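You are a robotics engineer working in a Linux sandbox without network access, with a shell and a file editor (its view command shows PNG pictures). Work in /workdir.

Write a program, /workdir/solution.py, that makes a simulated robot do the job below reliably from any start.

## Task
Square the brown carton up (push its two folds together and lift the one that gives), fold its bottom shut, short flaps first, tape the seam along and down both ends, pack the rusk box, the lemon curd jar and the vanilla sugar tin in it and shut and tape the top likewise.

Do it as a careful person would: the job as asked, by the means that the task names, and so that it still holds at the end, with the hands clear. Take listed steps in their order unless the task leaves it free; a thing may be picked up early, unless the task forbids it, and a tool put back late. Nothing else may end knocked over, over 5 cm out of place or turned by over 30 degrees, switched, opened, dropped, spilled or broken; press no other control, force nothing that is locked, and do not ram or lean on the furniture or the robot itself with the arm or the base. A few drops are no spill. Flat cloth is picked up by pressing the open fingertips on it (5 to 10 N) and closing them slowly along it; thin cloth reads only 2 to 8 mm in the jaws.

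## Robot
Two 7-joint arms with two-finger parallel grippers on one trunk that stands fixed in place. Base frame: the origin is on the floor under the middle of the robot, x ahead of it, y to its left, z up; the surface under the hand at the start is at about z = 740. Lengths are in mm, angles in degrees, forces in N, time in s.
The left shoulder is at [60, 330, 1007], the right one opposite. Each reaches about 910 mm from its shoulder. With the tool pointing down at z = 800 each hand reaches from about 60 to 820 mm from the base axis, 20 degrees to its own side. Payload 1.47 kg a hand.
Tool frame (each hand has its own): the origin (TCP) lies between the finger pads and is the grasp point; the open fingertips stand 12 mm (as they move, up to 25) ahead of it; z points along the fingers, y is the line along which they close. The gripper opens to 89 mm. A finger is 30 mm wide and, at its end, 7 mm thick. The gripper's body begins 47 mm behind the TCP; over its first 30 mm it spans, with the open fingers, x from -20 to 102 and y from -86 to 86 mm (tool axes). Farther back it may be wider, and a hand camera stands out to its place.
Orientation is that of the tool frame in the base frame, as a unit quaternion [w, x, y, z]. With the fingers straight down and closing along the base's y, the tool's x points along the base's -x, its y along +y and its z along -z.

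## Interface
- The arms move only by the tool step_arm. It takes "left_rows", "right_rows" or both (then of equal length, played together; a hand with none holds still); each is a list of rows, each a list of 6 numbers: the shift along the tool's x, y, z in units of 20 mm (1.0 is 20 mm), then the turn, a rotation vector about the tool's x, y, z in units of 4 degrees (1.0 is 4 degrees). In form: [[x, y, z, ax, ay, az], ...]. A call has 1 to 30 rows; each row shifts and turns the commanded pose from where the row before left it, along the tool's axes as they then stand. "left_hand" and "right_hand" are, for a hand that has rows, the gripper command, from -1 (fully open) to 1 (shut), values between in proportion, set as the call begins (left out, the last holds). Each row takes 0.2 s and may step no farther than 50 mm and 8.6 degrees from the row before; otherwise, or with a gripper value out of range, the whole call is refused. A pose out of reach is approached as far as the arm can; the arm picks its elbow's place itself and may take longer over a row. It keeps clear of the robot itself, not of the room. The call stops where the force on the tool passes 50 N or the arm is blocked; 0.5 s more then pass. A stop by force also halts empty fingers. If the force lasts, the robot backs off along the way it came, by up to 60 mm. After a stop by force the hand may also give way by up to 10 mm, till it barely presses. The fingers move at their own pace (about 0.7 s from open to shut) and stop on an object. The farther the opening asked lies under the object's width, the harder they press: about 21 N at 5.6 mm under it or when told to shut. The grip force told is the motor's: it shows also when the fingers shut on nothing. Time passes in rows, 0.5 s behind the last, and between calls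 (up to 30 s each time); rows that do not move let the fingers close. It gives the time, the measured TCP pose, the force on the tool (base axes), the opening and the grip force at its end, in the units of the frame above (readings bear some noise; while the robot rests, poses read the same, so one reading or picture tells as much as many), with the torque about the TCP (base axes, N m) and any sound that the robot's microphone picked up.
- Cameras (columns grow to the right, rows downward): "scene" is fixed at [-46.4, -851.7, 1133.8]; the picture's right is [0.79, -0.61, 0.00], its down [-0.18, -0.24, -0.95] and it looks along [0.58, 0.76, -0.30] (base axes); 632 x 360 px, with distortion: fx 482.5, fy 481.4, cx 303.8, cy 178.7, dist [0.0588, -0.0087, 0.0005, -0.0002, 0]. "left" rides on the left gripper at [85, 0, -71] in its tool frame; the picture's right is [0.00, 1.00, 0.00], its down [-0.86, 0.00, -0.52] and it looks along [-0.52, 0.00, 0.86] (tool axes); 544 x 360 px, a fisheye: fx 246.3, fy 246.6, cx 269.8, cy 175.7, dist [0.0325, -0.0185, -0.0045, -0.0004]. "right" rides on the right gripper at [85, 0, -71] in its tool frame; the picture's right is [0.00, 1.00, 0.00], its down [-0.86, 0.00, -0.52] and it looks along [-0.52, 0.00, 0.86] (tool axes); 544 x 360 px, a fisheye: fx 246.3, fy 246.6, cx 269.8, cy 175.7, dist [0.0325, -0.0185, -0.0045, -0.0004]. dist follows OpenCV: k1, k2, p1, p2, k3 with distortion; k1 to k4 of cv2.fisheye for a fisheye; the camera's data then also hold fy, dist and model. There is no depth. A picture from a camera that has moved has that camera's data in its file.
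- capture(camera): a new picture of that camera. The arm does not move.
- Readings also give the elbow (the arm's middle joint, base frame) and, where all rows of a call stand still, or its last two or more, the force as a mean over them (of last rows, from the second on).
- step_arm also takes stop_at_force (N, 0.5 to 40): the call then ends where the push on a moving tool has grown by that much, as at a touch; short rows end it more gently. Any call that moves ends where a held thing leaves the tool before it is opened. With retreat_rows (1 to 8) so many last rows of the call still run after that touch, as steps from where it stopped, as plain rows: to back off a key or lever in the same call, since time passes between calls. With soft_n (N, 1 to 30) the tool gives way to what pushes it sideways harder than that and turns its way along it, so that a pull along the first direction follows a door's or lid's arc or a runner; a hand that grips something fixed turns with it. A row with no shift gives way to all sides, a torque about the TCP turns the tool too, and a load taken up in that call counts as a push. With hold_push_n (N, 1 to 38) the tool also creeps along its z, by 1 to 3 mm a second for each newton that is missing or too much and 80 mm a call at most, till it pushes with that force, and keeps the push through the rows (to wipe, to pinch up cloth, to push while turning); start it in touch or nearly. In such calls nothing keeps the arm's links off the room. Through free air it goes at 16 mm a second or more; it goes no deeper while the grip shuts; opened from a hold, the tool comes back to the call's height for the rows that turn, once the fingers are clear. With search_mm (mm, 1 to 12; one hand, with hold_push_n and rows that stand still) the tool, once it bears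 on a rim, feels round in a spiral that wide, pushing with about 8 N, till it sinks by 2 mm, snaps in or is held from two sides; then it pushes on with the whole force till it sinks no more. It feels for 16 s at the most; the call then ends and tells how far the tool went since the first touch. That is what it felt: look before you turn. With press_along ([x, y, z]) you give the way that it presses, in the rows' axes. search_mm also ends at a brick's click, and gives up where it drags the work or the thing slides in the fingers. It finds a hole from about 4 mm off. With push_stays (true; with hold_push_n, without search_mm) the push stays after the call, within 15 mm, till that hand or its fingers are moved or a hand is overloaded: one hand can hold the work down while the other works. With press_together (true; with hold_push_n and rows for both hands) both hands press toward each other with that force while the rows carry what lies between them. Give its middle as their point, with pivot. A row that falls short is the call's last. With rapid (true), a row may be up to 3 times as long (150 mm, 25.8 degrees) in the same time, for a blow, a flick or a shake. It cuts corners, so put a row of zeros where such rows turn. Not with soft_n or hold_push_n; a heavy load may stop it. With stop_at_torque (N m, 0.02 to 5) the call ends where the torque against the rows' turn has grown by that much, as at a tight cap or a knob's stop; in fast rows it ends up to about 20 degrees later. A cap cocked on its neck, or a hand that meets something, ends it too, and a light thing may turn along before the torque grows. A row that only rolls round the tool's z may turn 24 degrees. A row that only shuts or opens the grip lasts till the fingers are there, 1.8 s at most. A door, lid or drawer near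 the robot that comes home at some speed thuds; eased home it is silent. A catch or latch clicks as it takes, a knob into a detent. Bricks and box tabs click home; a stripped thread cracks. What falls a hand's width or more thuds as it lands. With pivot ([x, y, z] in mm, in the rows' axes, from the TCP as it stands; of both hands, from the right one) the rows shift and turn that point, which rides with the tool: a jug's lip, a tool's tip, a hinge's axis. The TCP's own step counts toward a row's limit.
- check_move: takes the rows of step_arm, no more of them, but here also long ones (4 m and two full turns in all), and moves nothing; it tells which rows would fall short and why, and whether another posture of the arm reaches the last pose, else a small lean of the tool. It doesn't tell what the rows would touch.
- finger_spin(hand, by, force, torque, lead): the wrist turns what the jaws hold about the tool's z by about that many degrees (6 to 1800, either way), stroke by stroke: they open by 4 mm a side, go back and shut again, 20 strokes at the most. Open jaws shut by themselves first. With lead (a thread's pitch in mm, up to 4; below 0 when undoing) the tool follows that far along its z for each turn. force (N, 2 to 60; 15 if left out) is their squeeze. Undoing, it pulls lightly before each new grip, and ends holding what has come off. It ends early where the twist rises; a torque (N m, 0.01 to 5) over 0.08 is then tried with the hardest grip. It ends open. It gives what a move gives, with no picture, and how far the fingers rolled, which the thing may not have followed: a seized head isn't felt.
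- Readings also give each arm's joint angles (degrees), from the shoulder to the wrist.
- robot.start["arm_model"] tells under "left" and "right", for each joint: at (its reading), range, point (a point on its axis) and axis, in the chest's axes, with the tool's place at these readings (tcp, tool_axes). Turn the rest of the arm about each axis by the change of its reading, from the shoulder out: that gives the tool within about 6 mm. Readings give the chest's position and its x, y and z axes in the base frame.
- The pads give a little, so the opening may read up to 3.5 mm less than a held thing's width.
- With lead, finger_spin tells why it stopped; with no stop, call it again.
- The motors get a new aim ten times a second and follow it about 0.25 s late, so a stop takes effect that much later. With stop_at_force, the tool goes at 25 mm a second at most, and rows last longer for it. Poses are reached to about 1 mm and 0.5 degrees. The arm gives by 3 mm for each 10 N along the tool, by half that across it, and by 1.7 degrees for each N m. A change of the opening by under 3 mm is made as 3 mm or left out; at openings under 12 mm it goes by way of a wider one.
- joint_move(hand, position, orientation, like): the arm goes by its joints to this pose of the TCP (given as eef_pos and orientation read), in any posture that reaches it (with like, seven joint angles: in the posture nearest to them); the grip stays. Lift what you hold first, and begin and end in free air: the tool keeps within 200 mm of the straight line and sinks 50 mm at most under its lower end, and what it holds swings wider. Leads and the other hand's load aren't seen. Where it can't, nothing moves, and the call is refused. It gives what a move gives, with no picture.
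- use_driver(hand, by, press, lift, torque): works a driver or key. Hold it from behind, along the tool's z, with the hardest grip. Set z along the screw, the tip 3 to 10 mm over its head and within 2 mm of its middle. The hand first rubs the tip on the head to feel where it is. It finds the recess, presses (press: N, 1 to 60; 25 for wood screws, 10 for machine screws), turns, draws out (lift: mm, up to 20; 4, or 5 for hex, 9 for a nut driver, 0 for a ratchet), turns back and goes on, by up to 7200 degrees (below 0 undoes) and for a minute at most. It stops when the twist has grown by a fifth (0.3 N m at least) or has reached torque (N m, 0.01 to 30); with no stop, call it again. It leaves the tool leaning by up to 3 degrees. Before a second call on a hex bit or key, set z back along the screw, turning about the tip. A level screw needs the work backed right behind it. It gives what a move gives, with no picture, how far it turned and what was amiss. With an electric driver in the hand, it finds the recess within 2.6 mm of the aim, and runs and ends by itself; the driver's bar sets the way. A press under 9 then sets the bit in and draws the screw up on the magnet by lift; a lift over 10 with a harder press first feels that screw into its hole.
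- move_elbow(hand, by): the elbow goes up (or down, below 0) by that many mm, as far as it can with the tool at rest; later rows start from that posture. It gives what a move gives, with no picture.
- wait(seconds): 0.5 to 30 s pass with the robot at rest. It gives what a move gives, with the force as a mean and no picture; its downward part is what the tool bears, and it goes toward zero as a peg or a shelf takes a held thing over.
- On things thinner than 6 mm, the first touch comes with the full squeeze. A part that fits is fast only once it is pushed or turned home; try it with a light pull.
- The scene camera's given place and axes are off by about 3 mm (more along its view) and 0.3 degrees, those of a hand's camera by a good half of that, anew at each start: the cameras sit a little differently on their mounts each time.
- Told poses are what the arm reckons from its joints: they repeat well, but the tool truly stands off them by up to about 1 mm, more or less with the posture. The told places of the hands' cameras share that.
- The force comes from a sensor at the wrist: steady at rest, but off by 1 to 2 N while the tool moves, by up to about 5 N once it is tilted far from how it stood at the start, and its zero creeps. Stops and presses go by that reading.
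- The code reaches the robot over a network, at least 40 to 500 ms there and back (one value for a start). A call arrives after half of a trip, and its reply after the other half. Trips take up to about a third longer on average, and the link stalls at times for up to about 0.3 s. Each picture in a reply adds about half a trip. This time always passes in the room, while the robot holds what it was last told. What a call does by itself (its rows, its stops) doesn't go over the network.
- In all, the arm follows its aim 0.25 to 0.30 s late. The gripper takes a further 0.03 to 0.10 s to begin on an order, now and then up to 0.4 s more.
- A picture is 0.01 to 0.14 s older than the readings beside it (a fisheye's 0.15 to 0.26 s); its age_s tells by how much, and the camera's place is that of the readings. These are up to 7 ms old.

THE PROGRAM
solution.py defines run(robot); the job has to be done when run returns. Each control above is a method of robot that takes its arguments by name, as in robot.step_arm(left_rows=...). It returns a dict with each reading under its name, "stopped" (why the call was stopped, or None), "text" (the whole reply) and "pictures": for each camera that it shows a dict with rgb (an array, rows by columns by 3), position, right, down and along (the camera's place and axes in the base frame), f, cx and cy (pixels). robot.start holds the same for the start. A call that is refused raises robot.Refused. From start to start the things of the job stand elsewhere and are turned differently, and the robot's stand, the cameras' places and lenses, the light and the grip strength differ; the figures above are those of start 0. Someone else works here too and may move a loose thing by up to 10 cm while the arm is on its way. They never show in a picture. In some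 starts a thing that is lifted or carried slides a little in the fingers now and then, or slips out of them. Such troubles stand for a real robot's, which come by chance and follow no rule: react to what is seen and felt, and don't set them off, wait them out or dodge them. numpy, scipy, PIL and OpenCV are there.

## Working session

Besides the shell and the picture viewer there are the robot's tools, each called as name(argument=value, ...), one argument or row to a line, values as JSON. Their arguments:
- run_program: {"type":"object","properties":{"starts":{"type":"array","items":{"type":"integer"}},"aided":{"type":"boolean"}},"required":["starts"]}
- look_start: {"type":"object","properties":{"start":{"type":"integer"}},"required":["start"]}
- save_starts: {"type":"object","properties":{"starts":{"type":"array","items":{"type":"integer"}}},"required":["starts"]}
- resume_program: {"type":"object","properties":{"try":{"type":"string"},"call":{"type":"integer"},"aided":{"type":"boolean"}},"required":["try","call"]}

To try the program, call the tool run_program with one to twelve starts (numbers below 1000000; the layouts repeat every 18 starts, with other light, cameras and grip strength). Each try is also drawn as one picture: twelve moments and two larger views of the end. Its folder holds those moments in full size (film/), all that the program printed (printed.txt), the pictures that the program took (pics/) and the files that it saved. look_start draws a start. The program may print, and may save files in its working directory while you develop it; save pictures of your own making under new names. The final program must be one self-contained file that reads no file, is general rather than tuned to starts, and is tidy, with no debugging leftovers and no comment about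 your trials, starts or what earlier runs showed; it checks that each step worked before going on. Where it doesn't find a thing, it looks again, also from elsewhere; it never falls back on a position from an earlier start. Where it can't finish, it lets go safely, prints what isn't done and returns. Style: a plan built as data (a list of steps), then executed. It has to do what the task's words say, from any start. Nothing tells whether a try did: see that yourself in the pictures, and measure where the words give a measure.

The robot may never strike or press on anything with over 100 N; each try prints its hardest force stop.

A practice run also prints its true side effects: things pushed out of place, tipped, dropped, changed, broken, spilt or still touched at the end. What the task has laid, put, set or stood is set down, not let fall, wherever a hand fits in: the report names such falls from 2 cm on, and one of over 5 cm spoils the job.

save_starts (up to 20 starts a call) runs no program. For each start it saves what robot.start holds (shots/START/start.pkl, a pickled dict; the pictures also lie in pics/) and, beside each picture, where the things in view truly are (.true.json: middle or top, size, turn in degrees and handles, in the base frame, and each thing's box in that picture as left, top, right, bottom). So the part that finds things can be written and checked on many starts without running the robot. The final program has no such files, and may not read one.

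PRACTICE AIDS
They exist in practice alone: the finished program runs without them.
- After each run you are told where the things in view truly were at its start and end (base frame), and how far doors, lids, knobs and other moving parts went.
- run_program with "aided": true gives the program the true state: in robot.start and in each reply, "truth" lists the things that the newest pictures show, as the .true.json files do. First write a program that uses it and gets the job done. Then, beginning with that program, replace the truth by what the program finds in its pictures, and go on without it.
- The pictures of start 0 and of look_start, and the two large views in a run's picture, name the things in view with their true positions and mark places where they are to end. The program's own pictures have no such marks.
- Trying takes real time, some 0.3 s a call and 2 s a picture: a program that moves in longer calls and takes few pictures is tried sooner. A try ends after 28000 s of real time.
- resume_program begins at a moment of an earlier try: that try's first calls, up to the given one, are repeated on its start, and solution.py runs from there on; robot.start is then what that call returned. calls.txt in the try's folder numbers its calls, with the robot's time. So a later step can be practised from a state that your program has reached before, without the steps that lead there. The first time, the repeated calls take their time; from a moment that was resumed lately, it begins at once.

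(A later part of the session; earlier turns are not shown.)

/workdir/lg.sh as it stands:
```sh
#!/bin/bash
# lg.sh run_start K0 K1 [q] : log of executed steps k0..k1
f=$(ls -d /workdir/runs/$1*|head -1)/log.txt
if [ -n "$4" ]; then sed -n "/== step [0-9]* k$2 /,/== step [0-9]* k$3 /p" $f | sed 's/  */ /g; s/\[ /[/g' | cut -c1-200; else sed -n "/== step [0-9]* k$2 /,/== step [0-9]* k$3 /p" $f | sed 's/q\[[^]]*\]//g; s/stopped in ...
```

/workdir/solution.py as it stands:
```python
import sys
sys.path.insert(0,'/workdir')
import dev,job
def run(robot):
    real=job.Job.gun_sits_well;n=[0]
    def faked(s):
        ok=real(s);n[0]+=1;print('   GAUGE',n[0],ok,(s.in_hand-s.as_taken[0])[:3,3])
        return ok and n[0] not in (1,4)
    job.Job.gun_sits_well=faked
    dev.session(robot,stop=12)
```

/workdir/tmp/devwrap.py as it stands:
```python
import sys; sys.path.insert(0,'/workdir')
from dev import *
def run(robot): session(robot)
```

run_program(
  starts=[42,45],
  aided=true,
)

```text
start 42: the program ran to its end; ended at 732 s after 307 calls; force stops 0; side effects: none; picture: runs/068_start42/film.png
truly, at the start (base frame, mm): brown carton middle [435.0, -2.0, 742.0], turned -81.0 degrees; rusk box middle [429.0, 245.0, 770.0], turned 96.0 degrees; brown carton inside top [391.0, -8.0, 818.0], turned -81.0 degrees; lemon curd jar middle [519.0, 239.0, 772.0], turned 93.0 degrees; vanilla sugar tin middle [608.0, 263.0, 770.0], turned 93.0 degrees; brown carton left bottom flap middle [346.0, 20.0, 748.0], turned to 0.0 degrees (shut 90.0, open 0.0); brown carton left wall middle [430.0, 33.0, 748.0], turned to 2.0 degrees (shut 90.0, open 0.0); brown carton front bottom flap middle [347.0, -15.0, 742.0], turned to 0.0 degrees (shut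 90.0, open 0.0); brown carton back bottom flap middle [370.0, -163.0, 751.0], turned to 0.0 degrees (shut 90.0, open 0.0); brown carton back wall middle [458.0, -150.0, 751.0], turned to 178.0 degrees (shut 90.0, open 0.0); brown carton left top flap middle [514.0, 46.0, 748.0], turned to 0.0 degrees (shut 90.0, open 0.0); brown carton front top flap middle [523.0, 12.0, 742.0], turned to 0.0 degrees (shut 90.0, open 0.0); brown carton back top flap middle [546.0, -136.0, 751.0], turned to 0.0 degrees (shut 90.0, open 0.0); gift board middle [518.0, 249.0, 745.0], turned 93.0 degrees
truly, at the end (base frame, mm): brown carton middle [372.0, -165.0, 866.0], turned -101.0 degrees; rusk box middle [429.0, 245.0, 770.0], turned 96.0 degrees; brown carton inside top [447.0, -179.0, 911.0], turned -101.0 degrees; lemon curd jar middle [519.0, 239.0, 772.0], turned 93.0 degrees; vanilla sugar tin middle [608.0, 263.0, 770.0], turned 93.0 degrees; brown carton right wall middle [427.0, -289.0, 866.0], turned to 90.2 degrees (shut 90.0, open 0.0); brown carton left wall middle [468.0, -69.0, 866.0], turned to 90.2 degrees (shut 90.0, open 0.0); brown carton left bottom flap middle [461.0, -107.0, 913.0], turned to 90.0 degrees (shut 90.0, open 0.0); brown carton right bottom flap middle [433.0, -251.0, 913.0], turned to 90.0 degrees (shut 90.0, open 0.0); brown carton front bottom flap middle [409.0, -172.0, 917.0], turned to 90.3 degrees (shut 90.0, open 0.0); brown carton right top flap middle [427.0, -289.0, 782.0], turned to -0.0 degrees (shut 90.0, open 0.0); brown carton left top flap middle [468.0, -69.0, 782.0], turned to 0.0 degrees (shut 90.0, open 0.0); brown carton back bottom flap middle [485.0, -186.0, 917.0], turned to 90.1 degrees (shut 90.0, open 0.0); gift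 board middle [518.0, 249.0, 745.0], turned 93.0 degrees; brown carton back wall middle [523.0, -193.0, 866.0], turned to 89.8 degrees (shut 90.0, open 0.0); brown carton front top flap middle [372.0, -165.0, 778.0], turned to 0.3 degrees (shut 90.0, open 0.0)
truly, parts that move: brown carton left bottom flap turns from 90 (shut) to 0 (open) degrees: 0 at the start, 0 to 131.2 on the way, 90 at the end; brown carton left wall turns from 90 (shut) to 0 (open) degrees: 2 at the start, 2 to 135 on the way, 90.2 at the end; brown carton front bottom flap turns from 90 (shut) to 0 (open) degrees: 0 at the start, 0 to 90.7 on the way, 90.3 at the end; brown carton back bottom flap turns from 90 (shut) to 0 (open) degrees: 0 at the start, 0 to 90.3 on the way, 90.1 at the end; brown carton back wall turns from 90 (shut) to 0 (open) degrees: 178 at the start, 45 to 178 on the way, 89.8 at the end; brown carton left top flap turns from 90 (shut) to 0 (open) degrees: 0 at the start, 0 to 0 on the way, 0 at the end; brown carton front top flap turns from 90 (shut) to 0 (open) degrees: 0 at the start, -3.6 to 1.9 on the way, 0.3 at the end; brown carton back top flap turns from 90 (shut) to 0 (open) degrees: 0 at the start, 0 to 5.5 on the way, 0.9 at the end
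== step 12 k18 (resume call 303) lay the carton on its side
Could not tape the bottom seam and both ends: the right hand lost what it held.
Could not tape the bottom seam and both ends: the tape gun has slid in the fingers.
Could not put the tape gun down: the right hand lost what it held.

start 45: the program ran to its end; ended at 627 s after 237 calls; force stops 0; side effects: none; picture: runs/068_start45/film.png
truly, at the start (base frame, mm): brown carton middle [382.0, -175.0, 742.0], turned -83.0 degrees; rusk box middle [475.0, 64.0, 770.0], turned -84.0 degrees; brown carton inside top [338.0, -181.0, 818.0], turned -83.0 degrees; lemon curd jar middle [384.0, 70.0, 772.0], turned -87.0 degrees; vanilla sugar tin middle [296.0, 45.0, 770.0], turned -87.0 degrees; brown carton back top flap middle [490.0, -312.0, 751.0], turned to 0.0 degrees (shut 90.0, open 0.0); brown carton back wall middle [402.0, -324.0, 751.0], turned to 178.0 degrees (shut 90.0, open 0.0); gift board middle [385.0, 60.0, 745.0], turned -87.0 degrees; brown carton back bottom flap middle [314.0, -335.0, 751.0], turned to 0.0 degrees (shut 90.0, open 0.0); brown carton front top flap middle [471.0, -164.0, 742.0], turned to 0.0 degrees (shut 90.0, open 0.0); brown carton left top flap middle [462.0, -129.0, 748.0], turned to 0.0 degrees (shut 90.0, open 0.0); red tape gun middle [380.0, -574.0, 769.0], turned 11.0 degrees; carton leaflet middle [733.0, -15.0, 873.0], turned -73.0 degrees; brown carton left wall middle [378.0, -140.0, 748.0], turned to 2.0 degrees (shut 90.0, open 0.0); brown carton front bottom flap middle [294.0, -187.0, 742.0], turned to 0.0 degrees (shut 90.0, open 0.0); brown carton left bottom flap middle [294.0, -151.0, 748.0], turned to 0.0 degrees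 (shut 90.0, open 0.0)
truly, at the end (base frame, mm): brown carton middle [364.0, -206.0, 866.0], turned -102.0 degrees; rusk box middle [475.0, 64.0, 770.0], turned -84.0 degrees; brown carton inside top [439.0, -222.0, 911.0], turned -102.0 degrees; lemon curd jar middle [384.0, 70.0, 772.0], turned -87.0 degrees; vanilla sugar tin middle [296.0, 45.0, 770.0], turned -87.0 degrees; brown carton right wall middle [416.0, -330.0, 866.0], turned to 90.7 degrees (shut 90.0, open 0.0); brown carton right bottom flap middle [424.0, -293.0, 913.0], turned to 90.0 degrees (shut 90.0, open 0.0); brown carton left wall middle [463.0, -112.0, 866.0], turned to 90.7 degrees (shut 90.0, open 0.0); brown carton left bottom flap middle [455.0, -149.0, 913.0], turned to 90.0 degrees (shut 90.0, open 0.0); gift board middle [385.0, 60.0, 745.0], turned -87.0 degrees; brown carton front bottom flap middle [401.0, -214.0, 917.0], turned to 90.3 degrees (shut 90.0, open 0.0); brown carton right top flap middle [416.0, -330.0, 782.0], turned to -0.0 degrees (shut 90.0, open 0.0); brown carton left top flap middle [463.0, -112.0, 782.0], turned to 0.0 degrees (shut 90.0, open 0.0); brown carton back bottom flap middle [477.0, -228.0, 917.0], turned to 90.2 degrees (shut 90.0, open 0.0); brown carton back wall middle [515.0, -236.0, 866.0], turned to 89.3 degrees (shut 90.0, open 0.0); brown carton front top flap middle [365.0, -206.0, 778.0], turned to 1.0 degrees (shut 90.0, open 0.0)
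truly, parts that move: brown carton back top flap turns from 90 (shut) to 0 (open) degrees: 0 at the start, -0.3 to 5.2 on the way, 1.2 at the end; brown carton back wall turns from 90 (shut) to 0 (open) degrees: 178 at the start, 45 to 178 on the way, 89.3 at the end; brown carton back bottom flap turns from 90 (shut) to 0 (open) degrees: 0 at the start, 0 to 90.3 on the way, 90.2 at the end; brown carton front top flap turns from 90 (shut) to 0 (open) degrees: 0 at the start, -4.2 to 1.1 on the way, 1 at the end; brown carton left top flap turns from 90 (shut) to 0 (open) degrees: 0 at the start, 0 to 0 on the way, 0 at the end; brown carton left wall turns from 90 (shut) to 0 (open) degrees: 2 at the start, 2 to 135 on the way, 90.7 at the end; brown carton front bottom flap turns from 90 (shut) to 0 (open) degrees: 0 at the start, 0 to 90.7 on the way, 90.3 at the end; brown carton left bottom flap turns from 90 (shut) to 0 (open) degrees: 0 at the start, 0 to 131 on the way, 90 at the end
== step 12 k15 (resume call 233) lay the carton on its side
Could not tape the bottom seam and both ends: the tape gun has slid in the fingers.
```

```bash
cd /workdir && for r in 42 45; do sed -n '/== step 8 k8/,$p' runs/068_start$r/log.txt | grep -E "^==|GAUGE|TROUBLE|TRUE|!|While|heard|stopped.*(limit|block)" | uniq | cut -c1-125; echo; done; grep -A22 "GAUGE 4" runs/068_start45/log.txt | sed 's/q\[[^]]*\]//g' | cut -c1-120
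```

```text
== step 8 k8 (resume call 113) tape the bottom seam and both ends
TROUBLE the right hand lost what it held | [1240, 932, 281, 59, 235] 0.0001], [0.0, 1.0, 0.0], [-0.0001, 0.0, 1.0]] stopped i
   TRUE [357.0, -167.0, 866.0] -103.0 90 bBf=82 btf=4 bw=88 fBf=86 ftf=-1 lBf=90 ltf=0 lw=92 rw=92 rusk box:[429.0, 245.0, 77
   TRUE [357.0, -167.0, 866.0] -103.0 90 bBf=82 btf=4 bw=88 fBf=86 ftf=-1 lBf=90 lw=92 rBf=90 rtf=-0 rw=92 rusk box:[429.0, 2
== step 6 k9 (resume call 133) have the tape gun at hand
== step 7 k10 (resume call 152) fold the long bottom flaps
== step 8 k11 (resume call 160) tape the bottom seam and both ends
   GAUGE 1 True [ 0.1  0.  -0.5]
   GAUGE 2 True [ 0.   0.  -0.5]
   GAUGE 3 True [ 0.5  0.  -0.1]
   GAUGE 4 True [0.2 0.  0.1]
TROUBLE the tape gun has slid in the fingers | [1249, 49] right_elbow: [236.2, -246.0, 1231.9] chest position: [-0.1, 0.0, 10
   TRUE [364.0, -168.0, 866.0] -101.0 90 bBf=86 btf=4 bw=89 fBf=90 ftf=-1 lBf=90 ltf=0 lw=91 rusk box:[429.0, 245.0, 770.0]96
   GAUGE 5 True [0.1 0.  0.2]
== step 6 k12 (resume call 215) have the tape gun at hand
== step 7 k13 (resume call 215) fold the long bottom flaps
== step 8 k14 (resume call 224) tape the bottom seam and both ends
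   GAUGE 6 True [ 1.   0.  -0.3]
   GAUGE 7 True [0.6 0.  0. ]
   ! hands 39 at row 0/27 gun-left 22 at 26
   ! hands 43 at row 0/3 gun-left 20 at 0
   ! hands 44 at row 0/3 gun-left 20 at 0
   ! hands 42 at row 0/12 gun-left 18 at 4
   ! hands 76 at row 0/50 gun-left 14 at 16
== step 9 k15 (resume call 266) put the tape gun down
   GAUGE 8 True [ 0.2  0.  -0. ]
TROUBLE the right hand lost what it held | [1271, 953, 281, 59, 235] 0, 1.0, 0.0], [0.0001, 0.0, 1.0]] heard: snap stopped in
   TRUE [372.0, -165.0, 866.0] -101.0 90 bBf=90 bw=90 fBf=90 lBf=90 ltf=0 lw=90 rBf=90 rtf=-0 rw=90 rusk box:[429.0, 245.0, 7
== step 10 k16 (resume call 279) have the tape gun out of the way
== step 11 k17 (resume call 298) check the tape on the bottom
== step 12 k18 (resume call 303) lay the carton on its side

== step 8 k8 (resume call 116) tape the bottom seam and both ends
   GAUGE 1 True [ 0.7  0.  -0.4]
   GAUGE 2 True [ 0.7  0.  -0.5]
   GAUGE 3 True [ 1.   0.  -0.7]
   GAUGE 4 True [ 1.1  0.  -0.9]
TROUBLE the tape gun has slid in the fingers | [1249, 49] right_elbow: [228.1, -268.9, 1245.0] chest position: [-0.1, 0.1, 10
   TRUE [355.0, -205.0, 866.0] -104.0 90 bBf=87 btf=3 bw=88 fBf=90 ftf=-0 lBf=90 ltf=0 lw=92 rBf=90 rusk box:[475.0, 64.0, 77
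   GAUGE 5 True [ 0.9  0.  -0.5]
== step 6 k9 (resume call 171) have the tape gun at hand
== step 7 k10 (resume call 171) fold the long bottom flaps
== step 8 k11 (resume call 180) tape the bottom seam and both ends
   GAUGE 6 True [ 0.6  0.  -0.5]
   GAUGE 7 True [ 0.9  0.  -0.5]
   ! hands 43 at row 0/27 gun-left 25 at 26
   ! hands 46 at row 0/3 gun-left 23 at 0
   ! hands 46 at row 0/3 gun-left 24 at 0
   ! hands 43 at row 0/12 gun-left 19 at 4
   ! hands 73 at row 0/50 gun-left 14 at 20
== step 9 k12 (resume call 217) put the tape gun down
   GAUGE 8 True [ 0.3  0.  -0.3]
== step 10 k13 (resume call 227) have the tape gun out of the way
== step 11 k14 (resume call 227) check the tape on the bottom
== step 12 k15 (resume call 233) lay the carton on its side

   GAUGE 4 True [ 1.1  0.  -0.9]
TROUBLE the tape gun has slid in the fingers | [1249, 49] right_elbow: [228.1, -268.9, 1245.0] chest position: [-0.1, 0.
   TRUE [355.0, -205.0, 866.0] -104.0 90 bBf=87 btf=3 bw=88 fBf=90 ftf=-0 lBf=90 ltf=0 lw=92 rBf=90 rusk box:[475.0, 64.
   TRUE [355.0, -205.0, 866.0] -104.0 90 bBf=87 btf=3 bw=88 fBf=90 ftf=-0 lBf=90 ltf=0 lw=92 rBf=90 rusk box:[475.0, 64.
Could not tape the bottom seam and both ends: the tape gun has slid in the fingers.
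   GAUGE 5 True [ 0.9  0.  -0.5]
  #164 t428 step30 r:[ 478 -494 1018] F[-0.8 -0.5 -4.5] w22  
  #165 t433 step20 r:[ 648 -617 799] F[-1.1 -0.2 -4.6] w22  
  #166 t436 step10 r:[ 647 -616 769] F[-0.6 -0.2 -3.1] w22  stopped in row 9 (right hand): the force on the tool changed
  #167 t437 step1 r:[ 648 -616 770] F[-1.1 0.1 1.8] w45  
  #168 t438 step2 r:[ 648 -616 838] F[-0.8 0.2 -0.6] w45  
  #169 t441 step9 l:[ 412 -231 998] F[ 0.2 0. -0.1] w0  r:[ 637 -618 998] F[-0.7 0.1 -0.3] w45  
  #170 t447 step25 l:[ 399 500 1029] F[ 0.2 -0.1 0.5] w0  
  #171 t449 step7 r:[ 398 -502 1029] F[-0.5 -0.8 0. ] w45  
== step 6 k9 (resume call 171) have the tape gun at hand
== step 7 k10 (resume call 171) fold the long bottom flaps
  #172 t454 step16 r:[ 371 -204 1194] F[-0.8 -0.3 -0.2] w45  
  #173 t455 move0 r:[ 371 -204 1194] F[-0.7 -0.5 -0.2] w45  
   SEE#175 shorts in 0.33 [ 431 -219  866] -102 err [-2.8 -3.4 -0.1] left=87 right=107 skew=-3 long=12 uneven=-3 | bBf=5
   SEE#175 ajar 0.49 [ 435 -220  866] -101 err [-3.   0.4  0.6] long=52 uneven=-2 skew=-0 | bBf=52 fBf=53 lBf=87 lw=90 r
   SEE#175 shut 0.43 [ 436 -219  866] -102 err [-4.2  1.4  0.4] skew=-0 | bBf=52 fBf=53 lBf=87 lw=90 rBf=88 0.5s
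  #176 t466 step25 l:[ 377 -151 1036] F[0.1 0.3 0.1] w0  r:[ 478 -317 1036] F[-0.7 -0.5 -0.1] w0  
  #177 t469 step5 l:[ 377 -151 990] F[0.1 0.1 0.2] w0  r:[ 477 -317 1001] F[-0.9 -0.3 -0.1] w0  
```

```bash
cd /workdir && ./lg.sh 068_start42 14 17 | tail -52 | cut -c1-130; grep -h "heard" runs/06*/log.txt | sed 's/.*heard/heard/' | cut -c1-30 | sort | uniq -c; grep -n "heard" runs/068_start42/calls.txt | head; python tapes.py 068
```

```text
 ! hands 42 at row 0/12 gun-left 18 at 4
 #256 s12 l:[385 -142 944] F[-2.8 4.5 15.2] w0 
 ! hands 76 at row 0/50 gun-left 14 at 16
 #257 s30 r:[421 -286 1115] F[1.1 1.2 6.9] w22 
 #258 s20 r:[394 -416 1074] F[0.6 0.3 2.3] w22 
 #259 s5 r:[392 -430 1073] F[0.1 -1.9 -1.3] w22 
 #260 s18 r:[387 -448 1045] F[0.3 0.1 -4. ] w22 
 #261 s6 r:[390 -439 1045] F[0.4 -0.3 -3.8] w22 
 #262 s4 r:[391 -436 1045] F[-0.6 -4.1 -2.5] w22 
 #263 s4 r:[391 -432 1045] F[-1. -7.6 -1.9] w22 
 #264 s14 r:[392 -432 998] F[-1.4 -8.1 -1.6] w22 
 #265 s9 r:[400 -398 1028] F[-1.8 -16.2 3.5] w22 
 #266 s5 r:[403 -384 1038] F[-1.5 -18.4 9.2] w22 
== step 9 k15 (resume call 266) put the tape gun down
 #267 s22 r:[397 -399 1116] F[0. -0.2 -4.2] w22 
 #268 s10 l:[414 -17 1055] F[-1.1 -0.4 -0.4] w0 
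 GAUGE 8 True [0.2 0. -0. ]
 #271 s30 r:[540 -457 923] F[0.2 -0.1 0.2] w0 S 21 (right hand): the held thing left the tool; the commanded pose is now th
TROUBLE the right hand lost what it held | [1271, 953, 281, 59, 235] 0, 1, 0.0], [0.0001, 0, 1.0]] heard: snap S 21 (right hand): 
 TRUE [372, -165, 866.0] -101.0 90 bBf=90 bw=90 fBf=90 lBf=90 ltf=0 lw=90 rBf=90 rtf=-0 rw=90 rusk box:[429, 245, 770.0]96,0 lemon
 TRUE [372, -165, 866.0] -101.0 90 bBf=90 bw=90 fBf=90 lBf=90 ltf=0 lw=90 rBf=90 rtf=-0 rw=90 rusk box:[429, 245, 770.0]96,0 lemon
Could not put the tape gun down: the right hand lost what it held.
 #274 s5 l:[409 -10 1068] F[-1.1 -0.4 -0.5] w0 r:[538 -458 999] F[0.3 0.2 0. ] w0 
 #275 s25 l:[401 499 1122] F[0.3 -0.5 0.1] w0 
 #276 t670 join0 l:[400 500 1120] F[0.5 0. 0. ] w0 
 #277 s7 l:[400 500 1029] F[0.6 -0.7 0.2] w0 
 #278 t673 move0 l:[400 500 1030] F[0.6 -0.3 0. ] w0 
 #279 s7 r:[400 -500 1029] F[0. 0.3 -0.2] w0 
== step 10 k16 (resume call 279) have the tape gun out of the way
 #280 s16 r:[380 -170 1193] F[0.2 -0.3 0.3] w0 
 SEE#282 ajar 0.38 [445 -176 866] -100 err [-2.9 -2.5 0.8] long=45 uneven=-1 skew=-1 | bBf=90 fBf=90 lBf=90 lw=90 rBf=90 1.0s
 SEE#282 shut 0.62 [446 -179 866] -100 err [-0. -1.5 0.8] skew=1 | bBf=90 fBf=90 lBf=90 lw=90 rBf=90 0.6s
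 SEE#282 shorts in 0.37 [446 -180 866] -100 err [0.3 -1.3 0.9] left=71 right=58 skew=-0 long=12 uneven=0 | bBf=90 fBf=90 lBf=90 lw
 SEE#282 open 0.39 [442 -198 866] -100 err [19.1 -1.1 0.9] skew=-8 long=12 | bBf=90 fBf=90 lBf=90 lw=90 rBf=90 0.7s
 #283 s7 r:[386 -330 1081] F[0.5 -0.1 0.3] w0 
 SEE#285 tape gun 0.89 [664 -507 770] 6 err [-1.5 1.1 -0.9] | 0.1s
 SEE#285 upturned tape gun 0.46 [674 -425 770] 8 err [18.7 -19.9 1.4] | 0.1s
 SEE#285 tape gun on edge 0.66 [660 -434 770] 15 err [3.2 74.2 8.5] | 0.1s
 #286 s7 r:[407 -501 1054] F[0.4 0.2 0.1] w0 
 #287 t693 move0 r:[407 -501 1054] F[0.1 -0.1 0.5] w0 
 SEE#289 tape gun 0.95 [665 -505 770] 7 err [-0.6 2.5 0.3] | 0.1s
 SEE#289 upturned tape gun 0.48 [678 -442 770] 6 err [20.2 -37.6 -0.9] | 0.1s
 SEE#289 tape gun on edge 0.49 [659 -475 770] 5 err [-2.1 33.3 -1.8] | 0.1s
 #290 s7 r:[458 -498 1029] F[0.5 -0.2 0. ] w50 
 #291 s21 r:[458 -499 830] F[0.4 -0.3 0.3] w50 
 SEE#293 tape gun 0.69 [668 -508 770] 7 err [2.5 -0.1 -0.1] | 0.0s
 #294 s7 r:[462 -500 770] F[0.2 -0.1 0.3] w50 
 #295 s1 r:[462 -500 770] F[1.4 -0.2 -0.2] w22 
 #296 s14 r:[641 -466 770] F[-0.7 0.1 -1.3] w22 
 #297 s1 r:[640 -466 770] F[0. -0.2 0.2] w45 
 #298 s2 r:[639 -466 840] F[-0.3 0. 0. ] w45 
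== step 11 k17 (resume call 298) check the tape on the bottom
      1 heard: snap stopped in row 21 
      1 heard: thud stopped in row 18 
      1 heard: thud stopped in row 23 
      1 heard: thud stopped in row 9 (
```

View /workdir/tmp/v.png

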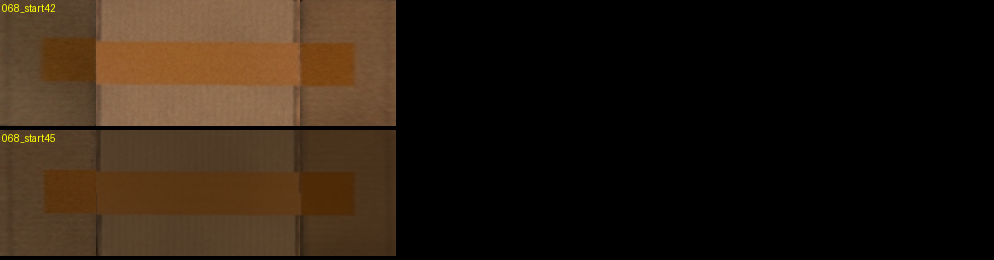

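```bash
cd /workdir && cp job.py keep/job_068.py && cp tmp/devwrap.py solution.py
```

```text
(no output)
```

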